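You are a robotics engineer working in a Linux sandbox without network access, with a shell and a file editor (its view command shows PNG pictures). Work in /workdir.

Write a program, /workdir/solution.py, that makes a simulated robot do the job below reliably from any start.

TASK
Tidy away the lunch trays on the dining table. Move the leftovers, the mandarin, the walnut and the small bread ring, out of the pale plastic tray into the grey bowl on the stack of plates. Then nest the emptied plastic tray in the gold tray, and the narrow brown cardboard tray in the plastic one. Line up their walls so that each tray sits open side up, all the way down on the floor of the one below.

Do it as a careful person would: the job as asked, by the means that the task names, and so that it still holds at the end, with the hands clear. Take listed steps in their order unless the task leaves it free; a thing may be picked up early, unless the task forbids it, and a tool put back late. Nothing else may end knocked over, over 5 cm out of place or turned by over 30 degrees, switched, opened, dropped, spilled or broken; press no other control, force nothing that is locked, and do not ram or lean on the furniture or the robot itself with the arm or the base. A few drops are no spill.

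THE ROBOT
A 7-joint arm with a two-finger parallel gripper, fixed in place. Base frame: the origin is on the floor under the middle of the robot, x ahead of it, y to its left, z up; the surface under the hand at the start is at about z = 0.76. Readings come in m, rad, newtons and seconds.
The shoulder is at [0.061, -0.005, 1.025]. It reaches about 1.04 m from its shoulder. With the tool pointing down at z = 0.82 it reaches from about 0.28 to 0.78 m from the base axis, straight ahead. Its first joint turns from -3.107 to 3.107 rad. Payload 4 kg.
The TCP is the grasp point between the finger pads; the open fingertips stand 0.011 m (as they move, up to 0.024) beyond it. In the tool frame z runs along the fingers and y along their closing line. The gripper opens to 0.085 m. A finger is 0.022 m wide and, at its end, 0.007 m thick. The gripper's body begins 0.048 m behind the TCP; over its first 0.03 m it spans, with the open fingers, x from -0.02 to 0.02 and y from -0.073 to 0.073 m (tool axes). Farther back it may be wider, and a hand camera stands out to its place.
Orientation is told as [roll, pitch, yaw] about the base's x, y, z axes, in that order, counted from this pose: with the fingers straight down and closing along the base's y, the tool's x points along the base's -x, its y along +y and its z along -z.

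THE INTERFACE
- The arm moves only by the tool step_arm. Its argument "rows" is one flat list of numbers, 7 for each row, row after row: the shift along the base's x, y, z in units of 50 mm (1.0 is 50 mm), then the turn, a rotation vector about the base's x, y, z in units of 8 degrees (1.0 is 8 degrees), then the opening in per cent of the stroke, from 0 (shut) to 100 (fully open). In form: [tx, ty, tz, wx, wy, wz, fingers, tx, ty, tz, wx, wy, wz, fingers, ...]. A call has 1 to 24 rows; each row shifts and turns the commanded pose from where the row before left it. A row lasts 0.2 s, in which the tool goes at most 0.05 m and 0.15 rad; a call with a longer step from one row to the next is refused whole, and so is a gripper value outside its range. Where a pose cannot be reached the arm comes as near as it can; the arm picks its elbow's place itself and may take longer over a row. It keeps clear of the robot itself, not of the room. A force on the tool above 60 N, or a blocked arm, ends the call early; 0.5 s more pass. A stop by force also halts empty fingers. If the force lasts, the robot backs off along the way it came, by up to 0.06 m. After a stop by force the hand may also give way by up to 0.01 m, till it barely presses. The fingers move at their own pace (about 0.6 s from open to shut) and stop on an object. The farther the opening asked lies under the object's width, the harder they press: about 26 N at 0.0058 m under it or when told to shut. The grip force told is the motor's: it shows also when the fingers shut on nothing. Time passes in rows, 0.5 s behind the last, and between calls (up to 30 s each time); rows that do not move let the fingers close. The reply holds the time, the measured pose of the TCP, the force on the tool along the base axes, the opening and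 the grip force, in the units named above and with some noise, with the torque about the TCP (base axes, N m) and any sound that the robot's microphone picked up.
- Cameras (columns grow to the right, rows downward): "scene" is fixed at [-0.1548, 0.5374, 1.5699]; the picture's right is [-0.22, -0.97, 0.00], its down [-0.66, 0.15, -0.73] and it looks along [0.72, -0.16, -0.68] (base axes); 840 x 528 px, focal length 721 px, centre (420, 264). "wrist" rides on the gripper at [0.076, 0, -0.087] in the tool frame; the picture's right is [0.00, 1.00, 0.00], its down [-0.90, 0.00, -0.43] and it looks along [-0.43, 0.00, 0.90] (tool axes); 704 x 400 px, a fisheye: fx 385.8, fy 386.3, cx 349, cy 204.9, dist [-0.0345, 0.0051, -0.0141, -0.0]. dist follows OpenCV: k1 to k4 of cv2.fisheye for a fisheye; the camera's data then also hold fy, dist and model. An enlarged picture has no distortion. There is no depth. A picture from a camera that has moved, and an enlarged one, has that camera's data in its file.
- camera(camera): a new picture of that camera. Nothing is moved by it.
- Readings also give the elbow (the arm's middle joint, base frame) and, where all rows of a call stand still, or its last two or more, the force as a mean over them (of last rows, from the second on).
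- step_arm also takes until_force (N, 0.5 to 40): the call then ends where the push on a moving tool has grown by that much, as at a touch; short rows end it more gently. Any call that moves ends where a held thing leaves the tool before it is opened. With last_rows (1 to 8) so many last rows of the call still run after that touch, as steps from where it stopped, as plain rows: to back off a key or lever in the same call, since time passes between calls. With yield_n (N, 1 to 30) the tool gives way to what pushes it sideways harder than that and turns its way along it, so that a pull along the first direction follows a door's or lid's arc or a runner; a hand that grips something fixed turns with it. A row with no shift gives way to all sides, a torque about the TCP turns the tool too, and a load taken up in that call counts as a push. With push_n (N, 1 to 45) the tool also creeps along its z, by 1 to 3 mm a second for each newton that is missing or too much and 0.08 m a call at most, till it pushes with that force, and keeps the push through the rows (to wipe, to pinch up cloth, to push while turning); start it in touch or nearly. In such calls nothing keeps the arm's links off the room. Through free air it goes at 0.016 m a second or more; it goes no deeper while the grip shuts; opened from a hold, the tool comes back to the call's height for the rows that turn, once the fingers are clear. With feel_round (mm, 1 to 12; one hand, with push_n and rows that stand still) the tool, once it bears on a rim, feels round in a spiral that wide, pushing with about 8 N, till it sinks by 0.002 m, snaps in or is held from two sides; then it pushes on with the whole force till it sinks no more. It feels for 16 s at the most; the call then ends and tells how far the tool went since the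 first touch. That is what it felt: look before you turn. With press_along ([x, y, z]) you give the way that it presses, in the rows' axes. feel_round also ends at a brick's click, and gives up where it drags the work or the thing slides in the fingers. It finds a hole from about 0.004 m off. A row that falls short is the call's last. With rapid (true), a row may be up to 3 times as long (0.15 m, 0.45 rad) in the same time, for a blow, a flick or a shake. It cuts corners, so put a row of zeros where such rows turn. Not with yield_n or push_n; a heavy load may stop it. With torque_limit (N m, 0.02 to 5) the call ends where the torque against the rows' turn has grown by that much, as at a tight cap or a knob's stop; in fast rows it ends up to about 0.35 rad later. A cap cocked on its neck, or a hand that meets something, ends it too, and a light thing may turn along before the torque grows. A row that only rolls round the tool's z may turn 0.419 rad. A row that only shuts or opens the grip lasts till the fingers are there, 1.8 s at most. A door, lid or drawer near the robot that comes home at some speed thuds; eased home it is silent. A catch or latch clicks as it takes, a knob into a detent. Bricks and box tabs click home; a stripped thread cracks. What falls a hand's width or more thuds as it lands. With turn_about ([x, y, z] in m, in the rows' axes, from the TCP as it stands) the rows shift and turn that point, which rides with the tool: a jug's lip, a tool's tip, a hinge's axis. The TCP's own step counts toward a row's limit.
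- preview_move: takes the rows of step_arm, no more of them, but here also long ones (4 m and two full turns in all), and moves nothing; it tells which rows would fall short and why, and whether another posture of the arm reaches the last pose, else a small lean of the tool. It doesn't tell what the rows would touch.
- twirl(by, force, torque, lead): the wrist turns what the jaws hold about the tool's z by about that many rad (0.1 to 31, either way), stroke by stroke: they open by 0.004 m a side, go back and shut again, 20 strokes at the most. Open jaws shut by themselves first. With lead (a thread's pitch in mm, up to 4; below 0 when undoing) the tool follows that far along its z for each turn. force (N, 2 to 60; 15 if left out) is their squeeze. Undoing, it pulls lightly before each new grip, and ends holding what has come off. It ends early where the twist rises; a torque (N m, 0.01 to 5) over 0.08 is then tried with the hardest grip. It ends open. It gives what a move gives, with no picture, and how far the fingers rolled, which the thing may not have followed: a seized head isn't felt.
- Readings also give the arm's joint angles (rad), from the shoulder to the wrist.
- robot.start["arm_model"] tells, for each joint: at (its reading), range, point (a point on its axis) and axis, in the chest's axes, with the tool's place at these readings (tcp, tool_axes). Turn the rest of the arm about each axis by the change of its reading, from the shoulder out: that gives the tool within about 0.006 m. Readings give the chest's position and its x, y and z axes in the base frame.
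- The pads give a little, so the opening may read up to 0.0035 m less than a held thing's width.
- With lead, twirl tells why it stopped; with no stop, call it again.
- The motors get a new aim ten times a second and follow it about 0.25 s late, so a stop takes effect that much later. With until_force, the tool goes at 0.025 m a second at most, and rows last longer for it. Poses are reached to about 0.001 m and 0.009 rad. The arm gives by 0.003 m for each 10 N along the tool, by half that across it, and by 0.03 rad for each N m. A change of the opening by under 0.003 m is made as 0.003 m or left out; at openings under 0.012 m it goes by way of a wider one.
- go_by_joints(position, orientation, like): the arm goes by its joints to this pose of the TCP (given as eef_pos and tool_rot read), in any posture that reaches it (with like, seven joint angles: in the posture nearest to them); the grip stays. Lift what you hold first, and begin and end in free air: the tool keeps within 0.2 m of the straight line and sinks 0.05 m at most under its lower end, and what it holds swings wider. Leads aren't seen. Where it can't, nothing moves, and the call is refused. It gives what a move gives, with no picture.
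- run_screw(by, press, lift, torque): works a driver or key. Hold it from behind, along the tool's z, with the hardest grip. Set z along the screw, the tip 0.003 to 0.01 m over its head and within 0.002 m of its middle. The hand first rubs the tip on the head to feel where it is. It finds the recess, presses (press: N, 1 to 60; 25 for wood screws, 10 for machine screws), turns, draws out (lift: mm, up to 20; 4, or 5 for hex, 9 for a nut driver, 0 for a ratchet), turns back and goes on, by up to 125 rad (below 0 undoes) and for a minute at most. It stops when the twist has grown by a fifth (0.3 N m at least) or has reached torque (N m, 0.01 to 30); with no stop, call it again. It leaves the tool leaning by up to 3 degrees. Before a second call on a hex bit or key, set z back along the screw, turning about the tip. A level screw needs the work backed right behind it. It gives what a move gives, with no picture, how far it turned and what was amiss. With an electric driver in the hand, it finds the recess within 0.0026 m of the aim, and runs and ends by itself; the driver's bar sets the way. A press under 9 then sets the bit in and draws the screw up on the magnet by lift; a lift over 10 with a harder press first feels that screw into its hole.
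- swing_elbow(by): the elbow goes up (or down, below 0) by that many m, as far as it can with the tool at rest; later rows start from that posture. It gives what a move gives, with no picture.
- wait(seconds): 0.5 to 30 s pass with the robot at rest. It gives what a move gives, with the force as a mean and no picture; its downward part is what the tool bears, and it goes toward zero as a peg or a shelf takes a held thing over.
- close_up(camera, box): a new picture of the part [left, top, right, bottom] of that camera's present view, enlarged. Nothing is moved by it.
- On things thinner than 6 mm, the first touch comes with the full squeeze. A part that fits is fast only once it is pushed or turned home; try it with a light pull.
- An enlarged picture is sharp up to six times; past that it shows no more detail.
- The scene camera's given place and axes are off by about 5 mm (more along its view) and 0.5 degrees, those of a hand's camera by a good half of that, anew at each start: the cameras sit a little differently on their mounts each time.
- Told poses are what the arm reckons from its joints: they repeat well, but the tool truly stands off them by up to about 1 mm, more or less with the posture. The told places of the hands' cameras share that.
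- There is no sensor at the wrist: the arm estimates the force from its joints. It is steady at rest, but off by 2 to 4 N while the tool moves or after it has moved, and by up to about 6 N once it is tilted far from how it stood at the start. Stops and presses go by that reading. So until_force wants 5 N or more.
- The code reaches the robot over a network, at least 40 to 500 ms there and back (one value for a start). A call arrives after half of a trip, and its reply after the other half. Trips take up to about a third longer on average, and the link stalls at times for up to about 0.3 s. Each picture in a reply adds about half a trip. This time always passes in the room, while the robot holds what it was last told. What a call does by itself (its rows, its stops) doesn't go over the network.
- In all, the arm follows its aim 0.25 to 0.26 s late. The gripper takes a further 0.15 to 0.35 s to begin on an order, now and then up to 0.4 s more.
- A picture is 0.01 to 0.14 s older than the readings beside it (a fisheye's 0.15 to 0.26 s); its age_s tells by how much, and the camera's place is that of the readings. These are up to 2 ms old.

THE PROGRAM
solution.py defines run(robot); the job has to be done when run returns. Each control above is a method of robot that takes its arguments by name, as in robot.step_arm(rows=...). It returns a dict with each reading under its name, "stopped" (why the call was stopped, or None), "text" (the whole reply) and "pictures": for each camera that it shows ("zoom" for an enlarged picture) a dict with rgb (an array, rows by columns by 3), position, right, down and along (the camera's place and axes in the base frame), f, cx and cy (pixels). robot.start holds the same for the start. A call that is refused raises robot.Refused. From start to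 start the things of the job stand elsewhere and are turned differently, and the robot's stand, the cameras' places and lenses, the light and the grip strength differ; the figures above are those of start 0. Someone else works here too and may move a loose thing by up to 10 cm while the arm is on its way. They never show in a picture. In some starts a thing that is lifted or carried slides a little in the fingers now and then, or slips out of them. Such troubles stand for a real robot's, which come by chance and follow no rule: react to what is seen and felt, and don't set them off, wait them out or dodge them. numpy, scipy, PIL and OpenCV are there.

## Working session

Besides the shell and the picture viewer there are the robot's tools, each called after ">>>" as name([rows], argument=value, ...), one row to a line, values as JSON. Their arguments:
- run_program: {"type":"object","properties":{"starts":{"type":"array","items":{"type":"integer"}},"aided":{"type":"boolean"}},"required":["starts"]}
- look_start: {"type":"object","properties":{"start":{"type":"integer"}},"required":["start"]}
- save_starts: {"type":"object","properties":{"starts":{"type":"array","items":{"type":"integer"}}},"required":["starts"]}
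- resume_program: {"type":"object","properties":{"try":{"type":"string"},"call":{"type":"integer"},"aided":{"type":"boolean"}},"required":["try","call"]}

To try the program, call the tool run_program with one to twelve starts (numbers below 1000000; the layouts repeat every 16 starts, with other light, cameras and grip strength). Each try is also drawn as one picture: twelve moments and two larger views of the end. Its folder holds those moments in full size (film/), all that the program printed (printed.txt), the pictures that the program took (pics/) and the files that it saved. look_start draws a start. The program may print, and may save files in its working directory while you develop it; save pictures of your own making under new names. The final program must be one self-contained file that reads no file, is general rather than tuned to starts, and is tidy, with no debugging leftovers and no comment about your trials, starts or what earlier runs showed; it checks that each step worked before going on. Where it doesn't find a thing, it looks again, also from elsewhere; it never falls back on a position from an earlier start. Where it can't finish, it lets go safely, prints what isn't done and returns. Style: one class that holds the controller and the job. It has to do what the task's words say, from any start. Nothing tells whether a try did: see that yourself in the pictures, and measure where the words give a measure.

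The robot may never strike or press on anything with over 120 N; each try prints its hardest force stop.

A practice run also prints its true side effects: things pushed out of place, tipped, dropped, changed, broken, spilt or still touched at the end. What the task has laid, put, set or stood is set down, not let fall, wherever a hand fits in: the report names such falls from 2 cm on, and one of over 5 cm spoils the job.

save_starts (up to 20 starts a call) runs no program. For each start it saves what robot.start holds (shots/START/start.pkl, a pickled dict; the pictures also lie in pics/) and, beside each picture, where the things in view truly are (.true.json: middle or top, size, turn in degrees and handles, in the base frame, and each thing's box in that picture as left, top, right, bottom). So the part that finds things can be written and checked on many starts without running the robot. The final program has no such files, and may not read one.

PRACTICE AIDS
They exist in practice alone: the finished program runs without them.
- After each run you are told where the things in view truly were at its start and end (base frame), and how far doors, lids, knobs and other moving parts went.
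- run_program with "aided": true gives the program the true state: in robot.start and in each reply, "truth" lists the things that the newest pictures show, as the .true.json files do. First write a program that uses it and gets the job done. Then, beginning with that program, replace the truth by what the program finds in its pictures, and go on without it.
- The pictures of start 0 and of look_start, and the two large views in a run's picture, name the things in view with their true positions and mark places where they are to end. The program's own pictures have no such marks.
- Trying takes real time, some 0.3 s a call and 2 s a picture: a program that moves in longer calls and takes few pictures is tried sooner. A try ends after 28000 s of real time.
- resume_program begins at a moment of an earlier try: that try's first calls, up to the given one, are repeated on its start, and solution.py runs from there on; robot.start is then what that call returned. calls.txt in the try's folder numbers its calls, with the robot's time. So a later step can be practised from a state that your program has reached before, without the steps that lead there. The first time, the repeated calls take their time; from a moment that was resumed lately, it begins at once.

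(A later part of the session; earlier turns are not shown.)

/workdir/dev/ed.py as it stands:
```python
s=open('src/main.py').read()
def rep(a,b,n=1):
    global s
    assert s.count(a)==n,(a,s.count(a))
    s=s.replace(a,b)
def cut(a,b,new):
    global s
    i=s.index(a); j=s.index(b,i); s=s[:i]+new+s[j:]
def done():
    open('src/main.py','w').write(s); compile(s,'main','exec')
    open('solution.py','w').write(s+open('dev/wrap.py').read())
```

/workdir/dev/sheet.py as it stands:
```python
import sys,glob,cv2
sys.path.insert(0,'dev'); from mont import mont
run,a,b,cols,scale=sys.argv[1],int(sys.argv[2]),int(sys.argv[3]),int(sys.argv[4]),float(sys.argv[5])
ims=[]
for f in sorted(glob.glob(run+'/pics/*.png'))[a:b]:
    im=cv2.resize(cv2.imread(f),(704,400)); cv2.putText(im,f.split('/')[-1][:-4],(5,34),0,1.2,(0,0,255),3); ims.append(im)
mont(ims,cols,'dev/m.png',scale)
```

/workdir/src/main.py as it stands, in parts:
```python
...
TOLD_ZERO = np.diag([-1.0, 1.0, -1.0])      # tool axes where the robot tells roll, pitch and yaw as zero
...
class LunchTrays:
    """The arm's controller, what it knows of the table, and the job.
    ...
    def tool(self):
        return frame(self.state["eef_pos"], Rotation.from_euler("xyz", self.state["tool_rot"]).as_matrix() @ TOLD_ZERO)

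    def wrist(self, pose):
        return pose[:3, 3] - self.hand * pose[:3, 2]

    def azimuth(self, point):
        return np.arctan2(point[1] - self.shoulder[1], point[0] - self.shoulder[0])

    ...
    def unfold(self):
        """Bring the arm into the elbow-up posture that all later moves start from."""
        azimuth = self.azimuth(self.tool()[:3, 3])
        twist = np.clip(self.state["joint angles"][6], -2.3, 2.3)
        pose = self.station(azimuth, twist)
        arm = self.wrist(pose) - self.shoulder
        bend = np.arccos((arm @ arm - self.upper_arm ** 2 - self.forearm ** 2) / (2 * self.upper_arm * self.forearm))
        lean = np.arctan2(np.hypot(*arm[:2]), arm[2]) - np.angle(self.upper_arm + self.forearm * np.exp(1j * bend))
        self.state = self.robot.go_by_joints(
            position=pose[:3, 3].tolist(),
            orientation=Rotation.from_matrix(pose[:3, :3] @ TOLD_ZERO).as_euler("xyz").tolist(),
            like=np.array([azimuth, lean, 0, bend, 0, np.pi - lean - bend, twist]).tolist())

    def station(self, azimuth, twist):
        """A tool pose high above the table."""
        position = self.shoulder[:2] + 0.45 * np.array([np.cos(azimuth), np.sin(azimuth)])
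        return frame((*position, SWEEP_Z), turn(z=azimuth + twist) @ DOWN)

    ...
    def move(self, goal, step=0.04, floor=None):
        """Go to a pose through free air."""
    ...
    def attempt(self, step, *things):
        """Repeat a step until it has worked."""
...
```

>>> run_program(starts=[3008,3009,3010,3011,3012,3013,3014,3015], aided=false)

```text
start 3008: the program ran to its end; ended at 244 s after 137 calls; force stops 0; side effects: none; picture: runs/034_start3008/film.png
truly, at the start (base frame, m): mandarin middle [0.58, 0.44, 0.785], turned -135.0 degrees; laid bowl top [0.373, 0.643, 0.778], turned -135.0 degrees; walnut middle [0.633, 0.323, 0.777], turned -135.0 degrees; hard bread ring middle [0.608, 0.382, 0.769], turned -135.0 degrees; fridge egg tray middle [0.608, 0.382, 0.772], turned -135.0 degrees; key tray top [0.747, 0.187, 0.764], turned -55.0 degrees; egg tray middle [0.378, 0.219, 0.771], turned -111.0 degrees; fridge egg tray top [0.608, 0.382, 0.764], turned -135.0 degrees
truly, at the end (base frame, m): mandarin middle [0.383, 0.672, 0.801], turned 17.0 degrees; laid bowl top [0.373, 0.643, 0.778], turned -135.0 degrees; walnut middle [0.343, 0.631, 0.791], turned -128.0 degrees; hard bread ring middle [0.384, 0.615, 0.787], turned -102.0 degrees; fridge egg tray middle [0.75, 0.192, 0.777], turned -145.0 degrees; key tray top [0.747, 0.187, 0.764], turned -55.0 degrees; egg tray middle [0.75, 0.192, 0.779], turned -55.0 degrees; fridge egg tray top [0.75, 0.192, 0.768], turned -145.0 degrees; key tray middle [0.747, 0.187, 0.77], turned -55.0 degrees; pleated napkin middle [0.788, 0.513, 0.829], turned -82.0 degrees; pleated napkin middle [0.741, 0.524, 0.829], turned -127.0 degrees; pleated napkin middle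 [0.829, 0.537, 0.829], turned -37.0 degrees; reed diffuser middle [0.913, 0.502, 0.885], turned -135.0 degrees; pleated napkin middle [0.718, 0.566, 0.829], turned -172.0 degrees; napkin stand middle [0.779, 0.574, 0.857], turned -127.0 degrees; pleated napkin middle [0.84, 0.583, 0.829], turned 8.0 degrees
The leftovers are in the bowl and the trays are nested.

start 3009: the program ran to its end; ended at 258 s after 155 calls; force stops 0; side effects: none; picture: runs/034_start3009/film.png
truly, at the start (base frame, m): mandarin middle [0.545, 0.405, 0.785], turned -135.0 degrees; laid bowl top [0.337, 0.607, 0.778], turned -135.0 degrees; walnut middle [0.597, 0.288, 0.777], turned -135.0 degrees; hard bread ring middle [0.573, 0.347, 0.769], turned -135.0 degrees; fridge egg tray middle [0.573, 0.347, 0.772], turned -135.0 degrees; key tray top [0.566, 0.023, 0.764], turned -117.0 degrees; egg tray middle [0.423, 0.164, 0.771], turned 30.0 degrees; fridge egg tray top [0.573, 0.347, 0.764], turned -135.0 degrees; key tray middle [0.566, 0.023, 0.77], turned -117.0 degrees
truly, at the end (base frame, m): mandarin middle [0.349, 0.627, 0.799], turned 14.0 degrees; laid bowl top [0.337, 0.607, 0.778], turned -135.0 degrees; walnut middle [0.306, 0.596, 0.791], turned -168.0 degrees; hard bread ring middle [0.35, 0.573, 0.789], turned -100.0 degrees; fridge egg tray middle [0.569, 0.024, 0.777], turned 153.0 degrees; key tray top [0.565, 0.023, 0.764], turned -117.0 degrees; egg tray middle [0.569, 0.023, 0.779], turned 62.0 degrees; fridge egg tray top [0.569, 0.024, 0.768], turned 153.0 degrees; key tray middle [0.565, 0.023, 0.77], turned -117.0 degrees
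Starting this step again: the fingers met something on their way down.
The leftovers are in the bowl and the trays are nested.

start 3010: the program ran to its end; ended at 5 s after 12 calls; force stops 0; side effects: none; picture: runs/034_start3010/film.png
truly, at the start (base frame, m): mandarin middle [0.474, 0.476, 0.785], turned -135.0 degrees; laid bowl top [0.266, 0.678, 0.778], turned -135.0 degrees; walnut middle [0.527, 0.359, 0.777], turned -135.0 degrees; hard bread ring middle [0.502, 0.417, 0.769], turned -135.0 degrees; fridge egg tray middle [0.502, 0.417, 0.772], turned -135.0 degrees; key tray top [0.666, 0.269, 0.764], turned -141.0 degrees; egg tray middle [0.278, 0.251, 0.771], turned 65.0 degrees; fridge egg tray top [0.502, 0.417, 0.764], turned -135.0 degrees
truly, at the end (base frame, m): mandarin middle [0.474, 0.476, 0.785], turned -135.0 degrees; laid bowl top [0.266, 0.678, 0.778], turned -135.0 degrees; walnut middle [0.527, 0.359, 0.777], turned -135.0 degrees; hard bread ring middle [0.502, 0.417, 0.769], turned -135.0 degrees; fridge egg tray middle [0.502, 0.417, 0.772], turned -135.0 degrees; key tray top [0.666, 0.269, 0.764], turned -141.0 degrees; egg tray middle [0.278, 0.251, 0.771], turned 65.0 degrees; fridge egg tray top [0.502, 0.417, 0.764], turned -135.0 degrees
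Starting this step again: it found no way there; nothing moved.
Starting this step again: it found no way there; nothing moved.
Starting this step again: it found no way there; nothing moved.
Starting this step again: it found no way there; nothing moved.
Starting this step again: it found no way there; nothing moved.
Starting this step again: it found no way there; nothing moved.
Not done: nothing was moved, as the hand camera could not be calibrated.

start 3011: the program ran to its end; ended at 299 s after 138 calls; force stops 0; side effects: none; picture: runs/034_start3011/film.png
truly, at the start (base frame, m): mandarin middle [0.509, 0.44, 0.785], turned -135.0 degrees; laid bowl top [0.302, 0.643, 0.778], turned -135.0 degrees; walnut middle [0.562, 0.323, 0.777], turned -135.0 degrees; hard bread ring middle [0.537, 0.382, 0.769], turned -135.0 degrees; fridge egg tray middle [0.537, 0.382, 0.772], turned -135.0 degrees; key tray top [0.589, 0.098, 0.764], turned 44.0 degrees; egg tray middle [0.39, 0.239, 0.771], turned 3.0 degrees; fridge egg tray top [0.537, 0.382, 0.764], turned -135.0 degrees; key tray middle [0.589, 0.098, 0.77], turned 44.0 degrees
truly, at the end (base frame, m): mandarin middle [0.31, 0.67, 0.801], turned 23.0 degrees; laid bowl top [0.302, 0.643, 0.778], turned -135.0 degrees; walnut middle [0.276, 0.629, 0.791], turned -121.0 degrees; hard bread ring middle [0.312, 0.615, 0.787], turned -97.0 degrees; fridge egg tray middle [0.593, 0.098, 0.776], turned 134.0 degrees; key tray top [0.589, 0.098, 0.764], turned 44.0 degrees; egg tray middle [0.593, 0.097, 0.779], turned 44.0 degrees; fridge egg tray top [0.593, 0.098, 0.768], turned 134.0 degrees; key tray middle [0.589, 0.098, 0.77], turned 44.0 degrees; pleated napkin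 middle [0.717, 0.513, 0.829], turned -82.0 degrees; pleated napkin middle [0.671, 0.524, 0.829], turned -127.0 degrees
The leftovers are in the bowl and the trays are nested.

start 3012: the program ran to its end; ended at 260 s after 141 calls; force stops 0; side effects: none; picture: runs/034_start3012/film.png
truly, at the start (base frame, m): mandarin middle [0.509, 0.44, 0.785], turned -135.0 degrees; laid bowl top [0.302, 0.643, 0.778], turned -135.0 degrees; walnut middle [0.562, 0.323, 0.777], turned -135.0 degrees; hard bread ring middle [0.537, 0.382, 0.769], turned -135.0 degrees; fridge egg tray middle [0.537, 0.382, 0.772], turned -135.0 degrees; key tray top [0.501, 0.063, 0.764], turned -153.0 degrees; egg tray middle [0.386, 0.276, 0.771], turned -16.0 degrees; fridge egg tray top [0.537, 0.382, 0.764], turned -135.0 degrees
truly, at the end (base frame, m): mandarin middle [0.311, 0.663, 0.799], turned 29.0 degrees; laid bowl top [0.302, 0.643, 0.778], turned -135.0 degrees; walnut middle [0.273, 0.628, 0.791], turned -124.0 degrees; hard bread ring middle [0.315, 0.612, 0.788], turned -90.0 degrees; fridge egg tray middle [0.504, 0.066, 0.776], turned 117.0 degrees; key tray top [0.501, 0.063, 0.764], turned -153.0 degrees; egg tray middle [0.503, 0.066, 0.779], turned 27.0 degrees; fridge egg tray top [0.504, 0.066, 0.768], turned 117.0 degrees; key tray middle [0.501, 0.063, 0.77], turned -153.0 degrees
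The leftovers are in the bowl and the trays are nested.

start 3013: the program ran to its end; ended at 245 s after 138 calls; force stops 0; side effects: none; picture: runs/034_start3013/film.png
truly, at the start (base frame, m): mandarin middle [0.509, 0.44, 0.785], turned -135.0 degrees; laid bowl top [0.302, 0.643, 0.778], turned -135.0 degrees; walnut middle [0.562, 0.323, 0.777], turned -135.0 degrees; hard bread ring middle [0.537, 0.382, 0.769], turned -135.0 degrees; fridge egg tray middle [0.537, 0.382, 0.772], turned -135.0 degrees; key tray top [0.72, 0.219, 0.764], turned -51.0 degrees; egg tray middle [0.303, 0.257, 0.771], turned -64.0 degrees; fridge egg tray top [0.537, 0.382, 0.764], turned -135.0 degrees
truly, at the end (base frame, m): mandarin middle [0.31, 0.665, 0.799], turned 26.0 degrees; laid bowl top [0.302, 0.643, 0.778], turned -135.0 degrees; walnut middle [0.273, 0.633, 0.792], turned -125.0 degrees; hard bread ring middle [0.318, 0.612, 0.788], turned -98.0 degrees; fridge egg tray middle [0.726, 0.219, 0.776], turned -141.0 degrees; key tray top [0.721, 0.219, 0.764], turned -51.0 degrees; egg tray middle [0.726, 0.22, 0.779], turned -51.0 degrees; fridge egg tray top [0.726, 0.219, 0.768], turned -141.0 degrees; key tray middle [0.721, 0.219, 0.77], turned -51.0 degrees; pleated napkin middle [0.717, 0.513, 0.829], turned -82.0 degrees; reed diffuser middle [0.842, 0.502, 0.885], turned -135.0 degrees; pleated napkin middle [0.671, 0.524, 0.829], turned -127.0 degrees; pleated napkin middle [0.758, 0.537, 0.829], turned -37.0 degrees; pleated napkin middle [0.647, 0.566, 0.829], turned -172.0 degrees; napkin stand middle [0.708, 0.574, 0.857], turned -127.0 degrees; pleated napkin middle [0.769, 0.583, 0.829], turned 8.0 degrees
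The leftovers are in the bowl and the trays are nested.

start 3014: the program ran to its end; ended at 228 s after 140 calls; force stops 0; side effects: none; picture: runs/034_start3014/film.png
truly, at the start (base frame, m): mandarin middle [0.621, -0.099, 0.785], turned 180.0 degrees; laid bowl top [0.618, 0.191, 0.778], turned 180.0 degrees; walnut middle [0.576, -0.219, 0.777], turned 180.0 degrees; hard bread ring middle [0.6, -0.16, 0.769], turned 180.0 degrees; fridge egg tray middle [0.6, -0.16, 0.772], turned 180.0 degrees; key tray top [0.432, -0.41, 0.764], turned -114.0 degrees; egg tray middle [0.307, -0.084, 0.771], turned 74.0 degrees; fridge egg tray top [0.6, -0.16, 0.764], turned 180.0 degrees; key tray middle [0.432, -0.41, 0.77], turned -114.0 degrees
truly, at the end (base frame, m): mandarin middle [0.641, 0.199, 0.799], turned 165.0 degrees; laid bowl top [0.618, 0.191, 0.778], turned 180.0 degrees; walnut middle [0.593, 0.212, 0.792], turned 168.0 degrees; hard bread ring middle [0.606, 0.164, 0.787], turned -147.0 degrees; fridge egg tray middle [0.436, -0.417, 0.776], turned 156.0 degrees; key tray top [0.432, -0.41, 0.764], turned -114.0 degrees; egg tray middle [0.437, -0.416, 0.779], turned 66.0 degrees; fridge egg tray top [0.436, -0.417, 0.768], turned 156.0 degrees; key tray middle [0.432, -0.41, 0.77], turned -114.0 degrees
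The leftovers are in the bowl and the trays are nested.

start 3015: the program ran to its end; ended at 225 s after 138 calls; force stops 0; side effects: none; picture: runs/034_start3015/film.png
truly, at the start (base frame, m): mandarin middle [0.509, 0.44, 0.785], turned -135.0 degrees; laid bowl top [0.302, 0.643, 0.778], turned -135.0 degrees; walnut middle [0.562, 0.323, 0.777], turned -135.0 degrees; hard bread ring middle [0.537, 0.382, 0.769], turned -135.0 degrees; fridge egg tray middle [0.537, 0.382, 0.772], turned -135.0 degrees; key tray top [0.471, 0.096, 0.764], turned -40.0 degrees; egg tray middle [0.339, 0.24, 0.771], turned -135.0 degrees; fridge egg tray top [0.537, 0.382, 0.764], turned -135.0 degrees; soup bowl middle [0.302, 0.643, 0.805], turned -135.0 degrees
truly, at the end (base frame, m): mandarin middle [0.311, 0.666, 0.799], turned 19.0 degrees; laid bowl top [0.302, 0.643, 0.778], turned -135.0 degrees; walnut middle [0.273, 0.638, 0.792], turned -140.0 degrees; hard bread ring middle [0.306, 0.612, 0.788], turned -112.0 degrees; fridge egg tray middle [0.474, 0.095, 0.777], turned -130.0 degrees; key tray top [0.47, 0.095, 0.764], turned -40.0 degrees; egg tray middle [0.474, 0.096, 0.779], turned 140.0 degrees; fridge egg tray top [0.474, 0.095, 0.768], turned -130.0 degrees; key tray middle [0.47, 0.095, 0.77], turned -40.0 degrees
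The leftovers are in the bowl and the trays are nested.
```

>>> save_starts(starts=[3010])

```text
shots/3010: start.pkl, pics/000_scene.true.json, pics/000_wrist.true.json
```

```bash
cd /workdir; cat runs/034_start3010/calls.txt | head -4; python3 - <<'EOF'
import pickle,os,numpy as np
np.set_printoptions(precision=2,suppress=True,linewidth=200)
for s in sorted(os.listdir('shots'),key=lambda s:(int(s)%16,int(s))):
    d=pickle.load(open(f'shots/{s}/start.pkl','rb'))
    if int(s)%16==2 or int(s)<16: print(f'{s:5}',np.array(d['joint angles']),np.array(d['eef_pos']),np.array(d['tool_rot']),np.array(d['elbow']))
print(np.array(d['arm_model']['range']))
Q=np.array([pickle.load(open(f'shots/{s}/start.pkl','rb'))['joint angles'] for s in os.listdir('shots')]); print(Q.min(0),Q.max(0))
EOF
```

```text
1 0.2 s camera
2 1.1 s camera
3 2.0 s camera
4 2.9 s camera
0     [ 0.27  0.46 -0.41  1.11  0.18  1.6   2.5 ] [0.49 0.24 1.1 ] [0. 0. 0.] [0.24 0.04 1.4 ]
1     [ 1.94 -0.42  1.26  1.54  0.4   1.72  2.5 ] [0.37 0.04 1.15] [ 0. -0.  0.] [ 0.13 -0.15  1.41]
2     [-0.81  0.52 -1.33  1.52  0.5   1.49  2.62] [0.46 0.01 1.06] [ 0. -0.  0.] [ 0.19 -0.15  1.39]
210   [0.82 0.25 0.   1.43 0.   1.46 2.32] [0.34 0.31 1.09] [ 0.  0. -0.] [0.14 0.07 1.43]
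226   [ 0.82  0.19  0.01  1.52 -0.    1.43  2.33] [0.33 0.29 1.08] [0. 0. 0.] [0.12 0.06 1.44]
242   [ 0.97  0.07 -0.03  1.45  0.    1.63  2.14] [0.24 0.29 1.15] [0. 0. 0.] [0.08 0.02 1.45]
258   [0.79 0.21 0.01 1.54 0.   1.39 2.35] [0.34 0.28 1.07] [-0.  0. -0.] [0.13 0.06 1.44]
3010  [ 1.68  0.16 -0.01  1.55  0.    1.43  1.46] [0.01 0.38 1.09] [0. 0. 0.] [0.06 0.07 1.44]
3     [ 1.24  0.1  -0.02  1.57  0.    1.48  1.88] [0.17 0.34 1.1 ] [0. 0. 0.] [0.08 0.04 1.44]
4     [-0.5   0.37 -1.06  1.44  0.32  1.51  2.59] [0.45 0.09 1.09] [ 0. -0. -0.] [ 0.18 -0.08  1.42]
5     [ 1.33  0.11 -0.01  1.56  0.    1.47  1.8 ] [0.14 0.35 1.1 ] [0. 0. 0.] [0.08 0.04 1.44]
6     [-0.81  0.63 -1.52  1.51  0.63  1.59  2.45] [0.46 0.02 1.07] [ 0. -0. -0.] [ 0.22 -0.18  1.37]
7     [ 1.61  0.14 -0.02  1.46  0.    1.53  1.51] [0.04 0.37 1.12] [0. 0. 0.] [0.06 0.06 1.44]
8     [ 1.02  0.26  0.1   1.39 -0.03  1.5   2.22] [0.31 0.34 1.1 ] [ 0. -0. -0.] [0.12 0.09 1.43]
9     [ 0.63  0.45 -0.09  1.14  0.04  1.56  2.43] [0.45 0.31 1.09] [ 0.  0. -0.] [0.21 0.1  1.4 ]
10    [-0.76  0.57 -1.46  1.46  0.57  1.6   2.48] [0.46 0.04 1.09] [ 0.  0. -0.] [ 0.21 -0.16  1.38]
11    [ 0.94  0.06 -0.01  1.47  0.    1.62  2.19] [0.26 0.28 1.15] [0. 0. 0.] [0.08 0.02 1.45]
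12    [-0.    0.32 -0.71  1.48  0.2   1.43  2.42] [0.42 0.2  1.07] [ 0.  0. -0.] [ 0.19 -0.01  1.43]
13    [ 0.85  0.59  1.64  1.54 -0.59  1.63 -2.38] [ 0.46 -0.04  1.08] [0. 0. 0.] [0.23 0.17 1.37]
14    [-0.14  0.17  0.46  1.41 -0.08  1.58 -2.55] [ 0.4  -0.19  1.13] [0. 0. 0.] [ 0.13 -0.02  1.44]
15    [ 1.95 -0.43  1.27  1.59  0.41  1.68  2.48] [0.37 0.04 1.14] [0. 0. 0.] [ 0.13 -0.15  1.41]
[[-3.05  3.05]
 [-2.2   2.2 ]
 [-3.05  3.05]
 [ 0.03  2.53]
 [-3.05  3.05]
 [-2.04  2.04]
 [-3.05  3.05]]
[-0.87 -0.74 -1.52  1.11 -0.61  1.36 -2.63] [2.23 0.63 1.67 1.61 0.75 1.76 2.68]
```

View /workdir/runs/034_start3010/pics/000_scene.png

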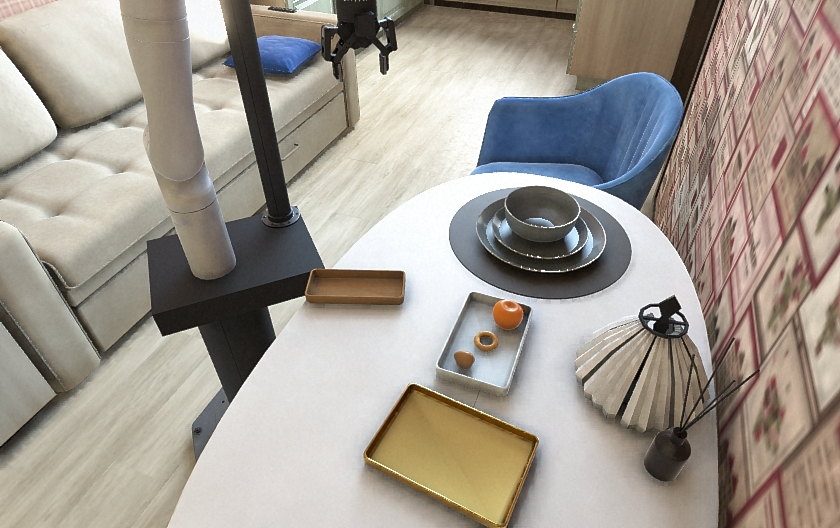

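```bash
cd /workdir; python3 - <<'EOF'
import pickle,os,numpy as np
np.set_printoptions(precision=2,suppress=True,linewidth=200)
R=[]
for s in os.listdir('shots'):
    d=pickle.load(open(f'shots/{s}/start.pkl','rb')); p=np.array(d['eef_pos'])
    R.append((np.arctan2(p[1]+.005,p[0]-.061),s,np.array(d['joint angles']),p,np.array(d['pictures']['scene']['position'])))
R.sort(key=lambda r:r[0])
for r in R[:3]+R[-8:]: print('%.2f'%r[0],*r[1:])
print([ (r[1],r[2][:3]) for r in sorted(R,key=lambda r:-abs(r[2][0]-r[0]))[:4]])
EOF
cat src/main.py - > solution.py <<'EOF'


def run(robot):
    s=LunchTrays(robot); az0=s.azimuth(s.tool()[:3,3]); print('az',az0,s.state['joint angles'])
    def req(azimuth,twist):
        pose = s.station(azimuth, twist); arm = s.wrist(pose) - s.shoulder
        bend = np.arccos((arm @ arm - s.upper_arm ** 2 - s.forearm ** 2) / (2 * s.upper_arm * s.forearm))
        lean = np.arctan2(np.hypot(*arm[:2]), arm[2]) - np.angle(s.upper_arm + s.forearm * np.exp(1j * bend))
        return dict(position=pose[:3, 3].tolist(),orientation=Rotation.from_matrix(pose[:3, :3] @ TOLD_ZERO).as_euler("xyz").tolist(),like=np.array([azimuth, lean, 0, bend, 0, np.pi - lean - bend, twist]).tolist())
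    tw=np.clip(s.state['joint angles'][6],-2.3,2.3)
    for az in (az0,az0-0.1,az0-0.2,az0-0.4,az0-0.7,0.5,0):
        try:
            s.state=robot.go_by_joints(**req(az,tw)); print('ok',round(az,2),np.round(s.state['joint angles'],2),s.state['stopped']); break
        except robot.Refused as e: print('refused',round(az,2),e)
    for az in (1.3,1.5,1.7,1.9):
        for tw in (1.6,-1.6):
            try: s.move(s.station(az,tw)); print('station',az,tw,np.round(s.state['joint angles'],2))
            except Exception as e: print('station',az,tw,'FAIL',e,s.state['stopped'],np.round(s.state['joint angles'],2)); return
EOF
```

```text
-0.62 238 [-0.38  0.46  0.42  1.26 -0.18  1.46 -2.36] [ 0.46 -0.29  1.06] [ 0.7  -0.64  1.65]
-0.49 14 [-0.14  0.17  0.46  1.41 -0.08  1.58 -2.55] [ 0.4  -0.19  1.13] [ 0.51 -0.69  1.66]
-0.43 218 [-0.17  0.22  0.35  1.41 -0.07  1.53 -2.63] [ 0.43 -0.17  1.11] [0.34 0.55 1.59]
1.43 227 [ 1.37  0.27 -0.07  1.48  0.02  1.39  1.7 ] [0.12 0.42 1.07] [0.27 1.03 1.46]
1.46 247 [ 1.45  0.12 -0.01  1.42  0.    1.6   1.69] [0.1  0.36 1.14] [ 0.74 -0.41  1.42]
1.53 251 [ 1.52  0.13 -0.    1.49  0.    1.52  1.62] [0.08 0.37 1.12] [0.13 0.76 1.7 ]
1.57 225 [ 1.54  0.14 -0.02  1.51  0.    1.5   1.58] [0.06 0.37 1.11] [0.25 0.92 1.55]
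1.59 255 [ 1.53  0.14 -0.06  1.41  0.01  1.59  1.55] [0.06 0.37 1.14] [-0.23  0.69  1.54]
1.63 7 [ 1.61  0.14 -0.02  1.46  0.    1.53  1.51] [0.04 0.37 1.12] [-0.02  0.79  1.62]
1.69 3010 [ 1.68  0.16 -0.01  1.55  0.    1.43  1.46] [0.01 0.38 1.09] [1.03 0.07 1.49]
1.70 239 [ 1.69  0.15 -0.01  1.4   0.    1.58  1.44] [0.01 0.38 1.14] [0.89 0.03 1.69]
[('253', array([ 2.23, -0.74,  1.43])), ('203', array([ 2.11, -0.68,  1.35])), ('211', array([ 2.19, -0.57,  1.4 ])), ('230', array([ 2.17, -0.45,  1.26]))]
```

>>> run_program(starts=[3010], aided=true)

```text
start 3010: the program ran to its end; ended at 65 s after 17 calls; force stops 0; side effects: none; picture: runs/036_start3010/film.png
truly, at the start (base frame, m): mandarin middle [0.474, 0.476, 0.785], turned -135.0 degrees; laid bowl top [0.266, 0.678, 0.778], turned -135.0 degrees; walnut middle [0.527, 0.359, 0.777], turned -135.0 degrees; hard bread ring middle [0.502, 0.417, 0.769], turned -135.0 degrees; fridge egg tray middle [0.502, 0.417, 0.772], turned -135.0 degrees; key tray top [0.666, 0.269, 0.764], turned -141.0 degrees; egg tray middle [0.278, 0.251, 0.771], turned 65.0 degrees; fridge egg tray top [0.502, 0.417, 0.764], turned -135.0 degrees
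truly, at the end (base frame, m): mandarin middle [0.474, 0.476, 0.785], turned -135.0 degrees; walnut middle [0.527, 0.359, 0.777], turned -135.0 degrees; hard bread ring middle [0.502, 0.417, 0.769], turned -135.0 degrees; fridge egg tray middle [0.502, 0.417, 0.772], turned -135.0 degrees; key tray top [0.666, 0.269, 0.764], turned -141.0 degrees; egg tray middle [0.278, 0.251, 0.771], turned 65.0 degrees; fridge egg tray top [0.502, 0.417, 0.764], turned -135.0 degrees
az 1.703923313288156 [1.679, 0.161, -0.01, 1.553, 0.002, 1.426, 1.456]
refused 1.7 it found no way there; nothing moved
ok 1.6 [ 1.6   0.34  0.02  1.37 -0.    1.44  1.48] None
station 1.3 1.6 [ 1.34  0.34  0.08  1.37 -0.03  1.44  1.64]
station 1.3 -1.6 [ 1.7   0.37  0.62  1.38 -0.21  1.46 -1.4 ]
station 1.5 1.6 [ 1.42  0.34 -0.1   1.37  0.04  1.44  1.58]
station 1.5 -1.6 [ 1.74  0.34  0.38  1.38 -0.13  1.44 -1.47]
station 1.7 1.6 [ 1.45  0.36 -0.35  1.36  0.12  1.44  1.5 ]
station 1.7 -1.6 [ 1.66  0.34 -0.04  1.37  0.01  1.43 -1.59]
station 1.9 1.6 [ 1.37  0.44 -0.81  1.36  0.31  1.46  1.33]
station 1.9 -1.6 [ 1.53  0.38 -0.53  1.36  0.19  1.45 -1.76]
```

```bash
cd /workdir && python3 - <<'EOF'
exec(open('dev/ed.py').read())
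rep('''        """Bring the arm into the elbow-up posture that all later moves start from."""
        azimuth = self.azimuth(self.tool()[:3, 3])
        twist = np.clip(self.state["joint angles"][6], -2.3, 2.3)
        pose = self.station(azimuth, twist)
        arm = self.wrist(pose) - self.shoulder
        bend = np.arccos((arm @ arm - self.upper_arm ** 2 - self.forearm ** 2) / (2 * self.upper_arm * self.forearm))
        lean = np.arctan2(np.hypot(*arm[:2]), arm[2]) - np.angle(self.upper_arm + self.forearm * np.exp(1j * bend))
        self.state = self.robot.go_by_joints(
            position=pose[:3, 3].tolist(),
            orientation=Rotation.from_matrix(pose[:3, :3] @ TOLD_ZERO).as_euler("xyz").tolist(),
            like=np.array([azimuth, lean, 0, bend, 0, np.pi - lean - bend, twist]).tolist())
''','''        """Bring the arm into the elbow-up posture that suits all later moves, somewhere before the robot."""
        nearest = np.clip(self.azimuth(self.tool()[:3, 3]), -1.0, 1.0)
        twist = np.clip(self.state["joint angles"][6], -2.3, 2.3)
        arm = self.wrist(self.station(nearest, twist)) - self.shoulder
        bend = np.arccos((arm @ arm - self.upper_arm ** 2 - self.forearm ** 2) / (2 * self.upper_arm * self.forearm))
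        lean = np.arctan2(np.hypot(*arm[:2]), arm[2]) - np.angle(self.upper_arm + self.forearm * np.exp(1j * bend))
        for azimuth in nearest + np.array([0, -0.3, 0.3, -0.6, 0.6]):
            pose = self.station(azimuth, twist)
            with suppress(self.robot.Refused):
                self.state = self.robot.go_by_joints(
                    position=pose[:3, 3].tolist(),
                    orientation=Rotation.from_matrix(pose[:3, :3] @ TOLD_ZERO).as_euler("xyz").tolist(),
                    like=np.array([azimuth, lean, 0, bend, 0, np.pi - lean - bend, twist]).tolist())
                return
        self.move(self.station(nearest, twist))
''')
done()
EOF
cat src/main.py - > solution.py <<'EOF'


def run(robot):
    s=LunchTrays(robot); g=robot.go_by_joints; n=[0]
    class R:
        Refused=robot.Refused
        def __getattr__(self,k):
            if k=='go_by_joints': n[0]+=1
            return getattr(robot,k)
    s.robot=R(); q0=s.state['joint angles']; u=s.unfold
    def unfold(): u(); print(np.round(q0,1),'->',np.round(s.state['joint angles'],1),'asked',n[0],s.state['stopped'])
    s.unfold=unfold
    print(s.attempt(s.get_ready),len(s.places))
EOF
python3 dev/sheet.py runs/034_start3009 6 26 5 0.5; awk '{printf "%s:%s:%s ", $1,$2,substr($4,1,4)}' runs/034_start3009/calls.txt | cut -c150-1300 | fold -w 200
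```

```text
4:step 14:28.5:came 15:34.5:step 16:35.4:step 17:35.5:came 18:37.3:step 19:39.9:step 20:41.1:step 21:45.1:step 22:50.5:step 23:51.9:step 24:52.0:came 25:53.6:step 26:56.6:step 27:57.8:step 28:60.4:ste
p 29:62.0:step 30:64.1:step 31:64.1:came 32:65.0:step 33:65.1:came 34:68.7:step 35:68.7:came 36:72.1:step 37:73.1:step 38:73.1:came 39:76.7:step 40:79.1:step 41:81.0:step 42:85.0:step 43:90.4:step 44:
91.5:step 45:91.6:came 46:93.0:step 47:96.2:step 48:97.4:step 49:99.8:step 50:100.5:step 51:101.9:step 52:102.0:came 53:102.9:step 54:103.0:came 55:106.6:step 56:106.7:came 57:112.2:step 58:113.2:step
 59:113.3:came 60:115.0:step 61:117.6:step 62:118.8:step 63:122.8:step 64:127.6:step 65:127.6:came 66:129.2:step 67:132.4:step 68:133.6:step 69:135.8:step 70:136.9:step 71:138.1:swin 72:139.5:step 73:
139.5:came 74:145.1:step 75:145.1:came 76:147.0:swin 77:150.2:step 78:150.2:came 79:153.5:step 80:153.5:came 81:154.8:step 82:157.4:step 83:158.5:step 84:160.5:step 85:160.6:came 86:165.3:step 87:165.
4:came 88:167.5:step 89:171.3:step 90:171.4:came 91:174.2:step 92:175.7:step 93:177.1:step 94:177.9:swin 95:179.4:step 96:179.5:came 97:180.9:swin 98:1
```

View /workdir/dev/m.png

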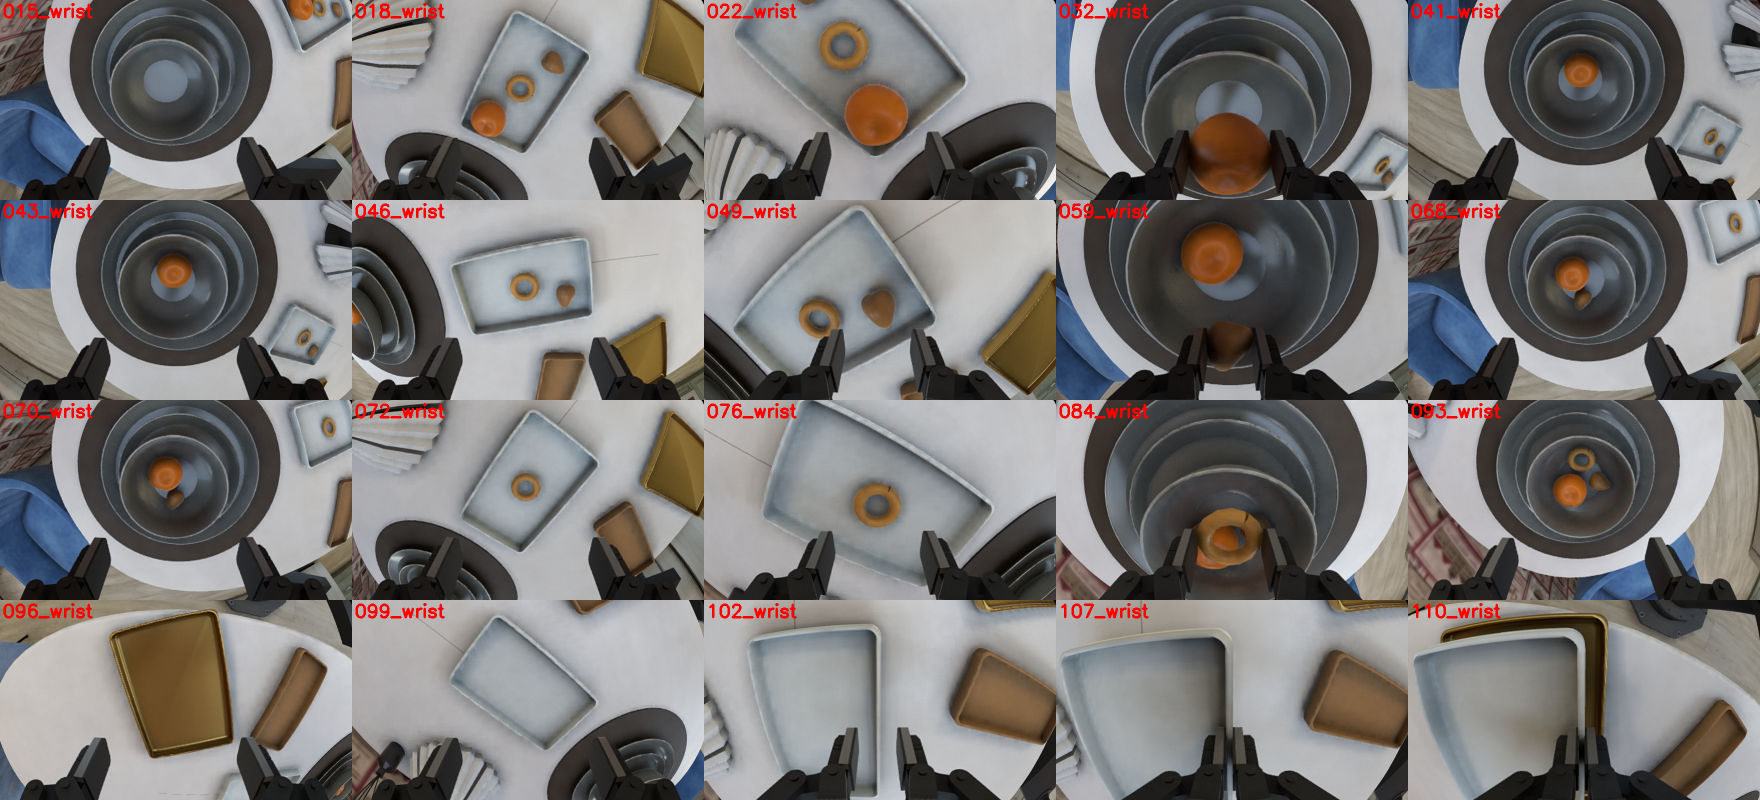

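>>> run_program(starts=[3010,239,253,203,211,230,238,218], aided=true)

```text
start 3010: the program ran to its end; ended at 22 s after 9 calls; force stops 0; side effects: none; picture: runs/037_start3010/film.png
truly, at the start (base frame, m): mandarin middle [0.474, 0.476, 0.785], turned -135.0 degrees; laid bowl top [0.266, 0.678, 0.778], turned -135.0 degrees; walnut middle [0.527, 0.359, 0.777], turned -135.0 degrees; hard bread ring middle [0.502, 0.417, 0.769], turned -135.0 degrees; fridge egg tray middle [0.502, 0.417, 0.772], turned -135.0 degrees; key tray top [0.666, 0.269, 0.764], turned -141.0 degrees; egg tray middle [0.278, 0.251, 0.771], turned 65.0 degrees; fridge egg tray top [0.502, 0.417, 0.764], turned -135.0 degrees
truly, at the end (base frame, m): mandarin middle [0.474, 0.476, 0.785], turned -135.0 degrees; walnut middle [0.527, 0.359, 0.777], turned -135.0 degrees; hard bread ring middle [0.502, 0.417, 0.769], turned -135.0 degrees; fridge egg tray middle [0.502, 0.417, 0.772], turned -135.0 degrees; key tray top [0.666, 0.269, 0.764], turned -141.0 degrees; egg tray middle [0.278, 0.251, 0.771], turned 65.0 degrees; fridge egg tray top [0.502, 0.417, 0.764], turned -135.0 degrees; key tray middle [0.666, 0.269, 0.77], turned -141.0 degrees
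[ 1.7  0.2 -0.   1.6  0.   1.4  1.5] -> [ 1.   0.3  0.   1.4 -0.   1.4  1.5] asked 1 None
True 4

start 239: the program ran to its end; ended at 22 s after 9 calls; force stops 0; side effects: none; picture: runs/037_start239/film.png
truly, at the start (base frame, m): mandarin middle [0.474, 0.476, 0.785], turned -135.0 degrees; laid bowl top [0.267, 0.678, 0.778], turned -135.0 degrees; walnut middle [0.527, 0.358, 0.777], turned -135.0 degrees; hard bread ring middle [0.502, 0.417, 0.769], turned -135.0 degrees; fridge egg tray middle [0.502, 0.417, 0.772], turned -135.0 degrees; key tray top [0.579, 0.138, 0.764], turned 166.0 degrees; egg tray middle [0.303, 0.225, 0.771], turned -79.0 degrees; fridge egg tray top [0.502, 0.417, 0.764], turned -135.0 degrees
truly, at the end (base frame, m): mandarin middle [0.474, 0.476, 0.785], turned -135.0 degrees; laid bowl top [0.267, 0.678, 0.778], turned -135.0 degrees; walnut middle [0.527, 0.358, 0.777], turned -135.0 degrees; hard bread ring middle [0.502, 0.417, 0.769], turned -135.0 degrees; fridge egg tray middle [0.502, 0.417, 0.772], turned -135.0 degrees; key tray top [0.579, 0.138, 0.764], turned 166.0 degrees; egg tray middle [0.303, 0.225, 0.771], turned -79.0 degrees; fridge egg tray top [0.502, 0.417, 0.764], turned -135.0 degrees; key tray middle [0.579, 0.138, 0.77], turned 166.0 degrees
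[ 1.7  0.2 -0.   1.4  0.   1.6  1.4] -> [ 1.   0.3  0.   1.4 -0.   1.4  1.5] asked 1 None
True 4

start 253: the program ran to its end; ended at 24 s after 9 calls; force stops 0; side effects: none; picture: runs/037_start253/film.png
truly, at the start (base frame, m): mandarin middle [0.509, 0.44, 0.785], turned -135.0 degrees; laid bowl top [0.302, 0.643, 0.778], turned -135.0 degrees; walnut middle [0.562, 0.323, 0.777], turned -135.0 degrees; hard bread ring middle [0.537, 0.382, 0.769], turned -135.0 degrees; fridge egg tray middle [0.537, 0.382, 0.772], turned -135.0 degrees; key tray top [0.561, 0.068, 0.764], turned -125.0 degrees; egg tray middle [0.324, 0.197, 0.771], turned 111.0 degrees; fridge egg tray top [0.537, 0.382, 0.764], turned -135.0 degrees; key tray middle [0.561, 0.068, 0.77], turned -125.0 degrees
truly, at the end (base frame, m): mandarin middle [0.509, 0.44, 0.785], turned -135.0 degrees; laid bowl top [0.302, 0.643, 0.778], turned -135.0 degrees; walnut middle [0.562, 0.323, 0.777], turned -135.0 degrees; hard bread ring middle [0.537, 0.382, 0.769], turned -135.0 degrees; fridge egg tray middle [0.537, 0.382, 0.772], turned -135.0 degrees; key tray top [0.561, 0.068, 0.764], turned -125.0 degrees; egg tray middle [0.324, 0.197, 0.771], turned 111.0 degrees; fridge egg tray top [0.537, 0.382, 0.764], turned -135.0 degrees; key tray middle [0.561, 0.068, 0.77], turned -125.0 degrees
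[ 2.2 -0.7  1.4  1.4  0.8  1.8  2.5] -> [-0.1  0.3 -0.   1.4  0.   1.4  2.3] asked 1 None
True 4

start 203: the program ran to its end; ended at 27 s after 9 calls; force stops 0; side effects: none; picture: runs/037_start203/film.png
truly, at the start (base frame, m): mandarin middle [0.509, 0.44, 0.785], turned -135.0 degrees; laid bowl top [0.302, 0.643, 0.778], turned -135.0 degrees; walnut middle [0.562, 0.323, 0.777], turned -135.0 degrees; hard bread ring middle [0.537, 0.382, 0.769], turned -135.0 degrees; fridge egg tray middle [0.537, 0.382, 0.772], turned -135.0 degrees; key tray top [0.535, 0.057, 0.764], turned 67.0 degrees; egg tray middle [0.448, 0.211, 0.771], turned -139.0 degrees; fridge egg tray top [0.537, 0.382, 0.764], turned -135.0 degrees; key tray middle [0.535, 0.057, 0.77], turned 67.0 degrees
truly, at the end (base frame, m): mandarin middle [0.509, 0.44, 0.785], turned -135.0 degrees; laid bowl top [0.302, 0.643, 0.778], turned -135.0 degrees; walnut middle [0.562, 0.323, 0.777], turned -135.0 degrees; hard bread ring middle [0.537, 0.382, 0.769], turned -135.0 degrees; fridge egg tray middle [0.537, 0.382, 0.772], turned -135.0 degrees; key tray top [0.535, 0.057, 0.764], turned 67.0 degrees; egg tray middle [0.448, 0.211, 0.771], turned -139.0 degrees; fridge egg tray top [0.537, 0.382, 0.764], turned -135.0 degrees; key tray middle [0.535, 0.057, 0.77], turned 67.0 degrees; pleated napkin middle [0.671, 0.524, 0.829], turned -127.0 degrees; pleated napkin middle [0.717, 0.513, 0.829], turned -82.0 degrees; pleated napkin middle [0.647, 0.566, 0.829], turned -172.0 degrees
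[ 2.1 -0.7  1.3  1.6  0.7  1.7  2.4] -> [-0.   0.3 -0.   1.4  0.   1.4  2.3] asked 1 None
True 4

start 211: the program ran to its end; ended at 22 s after 9 calls; force stops 0; side effects: none; picture: runs/037_start211/film.png
truly, at the start (base frame, m): mandarin middle [0.509, 0.44, 0.785], turned -135.0 degrees; laid bowl top [0.302, 0.643, 0.778], turned -135.0 degrees; walnut middle [0.562, 0.323, 0.777], turned -135.0 degrees; hard bread ring middle [0.537, 0.382, 0.769], turned -135.0 degrees; fridge egg tray middle [0.537, 0.382, 0.772], turned -135.0 degrees; key tray top [0.589, 0.098, 0.764], turned 44.0 degrees; egg tray middle [0.39, 0.239, 0.771], turned 3.0 degrees; fridge egg tray top [0.537, 0.382, 0.764], turned -135.0 degrees; key tray middle [0.589, 0.098, 0.77], turned 44.0 degrees
truly, at the end (base frame, m): mandarin middle [0.509, 0.44, 0.785], turned -135.0 degrees; laid bowl top [0.302, 0.643, 0.778], turned -135.0 degrees; walnut middle [0.562, 0.323, 0.777], turned -135.0 degrees; hard bread ring middle [0.537, 0.382, 0.769], turned -135.0 degrees; fridge egg tray middle [0.537, 0.382, 0.772], turned -135.0 degrees; key tray top [0.589, 0.098, 0.764], turned 44.0 degrees; egg tray middle [0.39, 0.239, 0.771], turned 3.0 degrees; fridge egg tray top [0.537, 0.382, 0.764], turned -135.0 degrees; key tray middle [0.589, 0.098, 0.77], turned 44.0 degrees; pleated napkin middle [0.671, 0.524, 0.829], turned -127.0 degrees; pleated napkin middle [0.647, 0.566, 0.829], turned -172.0 degrees; pleated napkin middle [0.717, 0.513, 0.829], turned -82.0 degrees
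[ 2.2 -0.6  1.4  1.6  0.6  1.6  2.4] -> [ 0.1  0.3 -0.   1.4  0.   1.4  2.3] asked 1 None
True 4

start 230: the program ran to its end; ended at 25 s after 9 calls; force stops 0; side effects: none; picture: runs/037_start230/film.png
truly, at the start (base frame, m): mandarin middle [0.621, -0.099, 0.785], turned 180.0 degrees; laid bowl top [0.618, 0.191, 0.778], turned 180.0 degrees; walnut middle [0.576, -0.219, 0.777], turned 180.0 degrees; hard bread ring middle [0.6, -0.16, 0.769], turned 180.0 degrees; fridge egg tray middle [0.6, -0.16, 0.772], turned 180.0 degrees; key tray top [0.432, -0.41, 0.764], turned -114.0 degrees; egg tray middle [0.307, -0.084, 0.771], turned 74.0 degrees; fridge egg tray top [0.6, -0.16, 0.764], turned 180.0 degrees; soup bowl middle [0.618, 0.191, 0.805], turned 180.0 degrees
truly, at the end (base frame, m): mandarin middle [0.621, -0.099, 0.785], turned 180.0 degrees; laid bowl top [0.618, 0.191, 0.778], turned 180.0 degrees; walnut middle [0.576, -0.219, 0.777], turned 180.0 degrees; hard bread ring middle [0.6, -0.16, 0.769], turned 180.0 degrees; fridge egg tray middle [0.6, -0.16, 0.772], turned 180.0 degrees; key tray top [0.432, -0.41, 0.764], turned -114.0 degrees; egg tray middle [0.307, -0.084, 0.771], turned 74.0 degrees; fridge egg tray top [0.6, -0.16, 0.764], turned 180.0 degrees; key tray middle [0.432, -0.41, 0.77], turned -114.0 degrees
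[ 2.2 -0.5  1.3  1.6  0.4  1.7  2.3] -> [ 0.3  0.3 -0.   1.4  0.   1.4  2.2] asked 1 None
True 4

start 238: the program ran to its end; ended at 18 s after 9 calls; force stops 0; side effects: none; picture: runs/037_start238/film.png
truly, at the start (base frame, m): mandarin middle [0.621, -0.049, 0.785], turned 180.0 degrees; laid bowl top [0.618, 0.241, 0.778], turned -180.0 degrees; walnut middle [0.576, -0.169, 0.777], turned 180.0 degrees; hard bread ring middle [0.6, -0.11, 0.769], turned -180.0 degrees; fridge egg tray middle [0.6, -0.11, 0.772], turned -180.0 degrees; key tray top [0.44, -0.36, 0.764], turned 156.0 degrees; egg tray middle [0.392, -0.136, 0.771], turned -27.0 degrees; fridge egg tray top [0.6, -0.11, 0.764], turned -180.0 degrees; key tray middle [0.44, -0.36, 0.77], turned 156.0 degrees
truly, at the end (base frame, m): mandarin middle [0.621, -0.049, 0.785], turned 180.0 degrees; laid bowl top [0.618, 0.241, 0.778], turned -180.0 degrees; walnut middle [0.576, -0.169, 0.777], turned 180.0 degrees; hard bread ring middle [0.6, -0.11, 0.769], turned -180.0 degrees; fridge egg tray middle [0.6, -0.11, 0.772], turned -180.0 degrees; key tray top [0.44, -0.36, 0.764], turned 156.0 degrees; egg tray middle [0.392, -0.136, 0.771], turned -27.0 degrees; fridge egg tray top [0.6, -0.11, 0.764], turned -180.0 degrees; key tray middle [0.44, -0.36, 0.77], turned 156.0 degrees; pleated napkin middle [0.795, -0.104, 0.829], turned -172.0 degrees; pleated napkin middle [0.808, -0.058, 0.829], turned 143.0 degrees; pleated napkin middle [0.82, -0.144, 0.829], turned -127.0 degrees; soup bowl middle [0.618, 0.241, 0.805], turned -180.0 degrees; side plate middle [0.622, 0.231, 0.779], turned -180.0 degrees
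[-0.4  0.5  0.4  1.3 -0.2  1.5 -2.4] -> [-0.6  0.3  0.   1.4 -0.   1.4 -2.3] asked 1 None
True 4

start 218: the program ran to its end; ended at 19 s after 9 calls; force stops 0; side effects: none; picture: runs/037_start218/film.png
truly, at the start (base frame, m): mandarin middle [0.621, -0.049, 0.785], turned 180.0 degrees; laid bowl top [0.618, 0.241, 0.778], turned 180.0 degrees; walnut middle [0.576, -0.169, 0.777], turned 180.0 degrees; hard bread ring middle [0.6, -0.11, 0.769], turned 180.0 degrees; fridge egg tray middle [0.6, -0.11, 0.772], turned 180.0 degrees; key tray top [0.588, -0.357, 0.764], turned 5.0 degrees; egg tray middle [0.341, -0.141, 0.771], turned 17.0 degrees; fridge egg tray top [0.6, -0.11, 0.764], turned 180.0 degrees; key tray middle [0.588, -0.357, 0.77], turned 5.0 degrees
truly, at the end (base frame, m): mandarin middle [0.621, -0.049, 0.785], turned 180.0 degrees; laid bowl top [0.618, 0.241, 0.778], turned 180.0 degrees; walnut middle [0.576, -0.169, 0.777], turned 180.0 degrees; hard bread ring middle [0.6, -0.11, 0.769], turned 180.0 degrees; fridge egg tray middle [0.6, -0.11, 0.772], turned 180.0 degrees; key tray top [0.588, -0.357, 0.764], turned 5.0 degrees; egg tray middle [0.341, -0.141, 0.771], turned 17.0 degrees; fridge egg tray top [0.6, -0.11, 0.764], turned 180.0 degrees; key tray middle [0.588, -0.357, 0.77], turned 5.0 degrees; pleated napkin middle [0.795, -0.104, 0.829], turned -172.0 degrees
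[-0.2  0.2  0.4  1.4 -0.1  1.5 -2.6] -> [-0.4  0.3 -0.   1.4  0.   1.4 -2.3] asked 1 None
True 4
```

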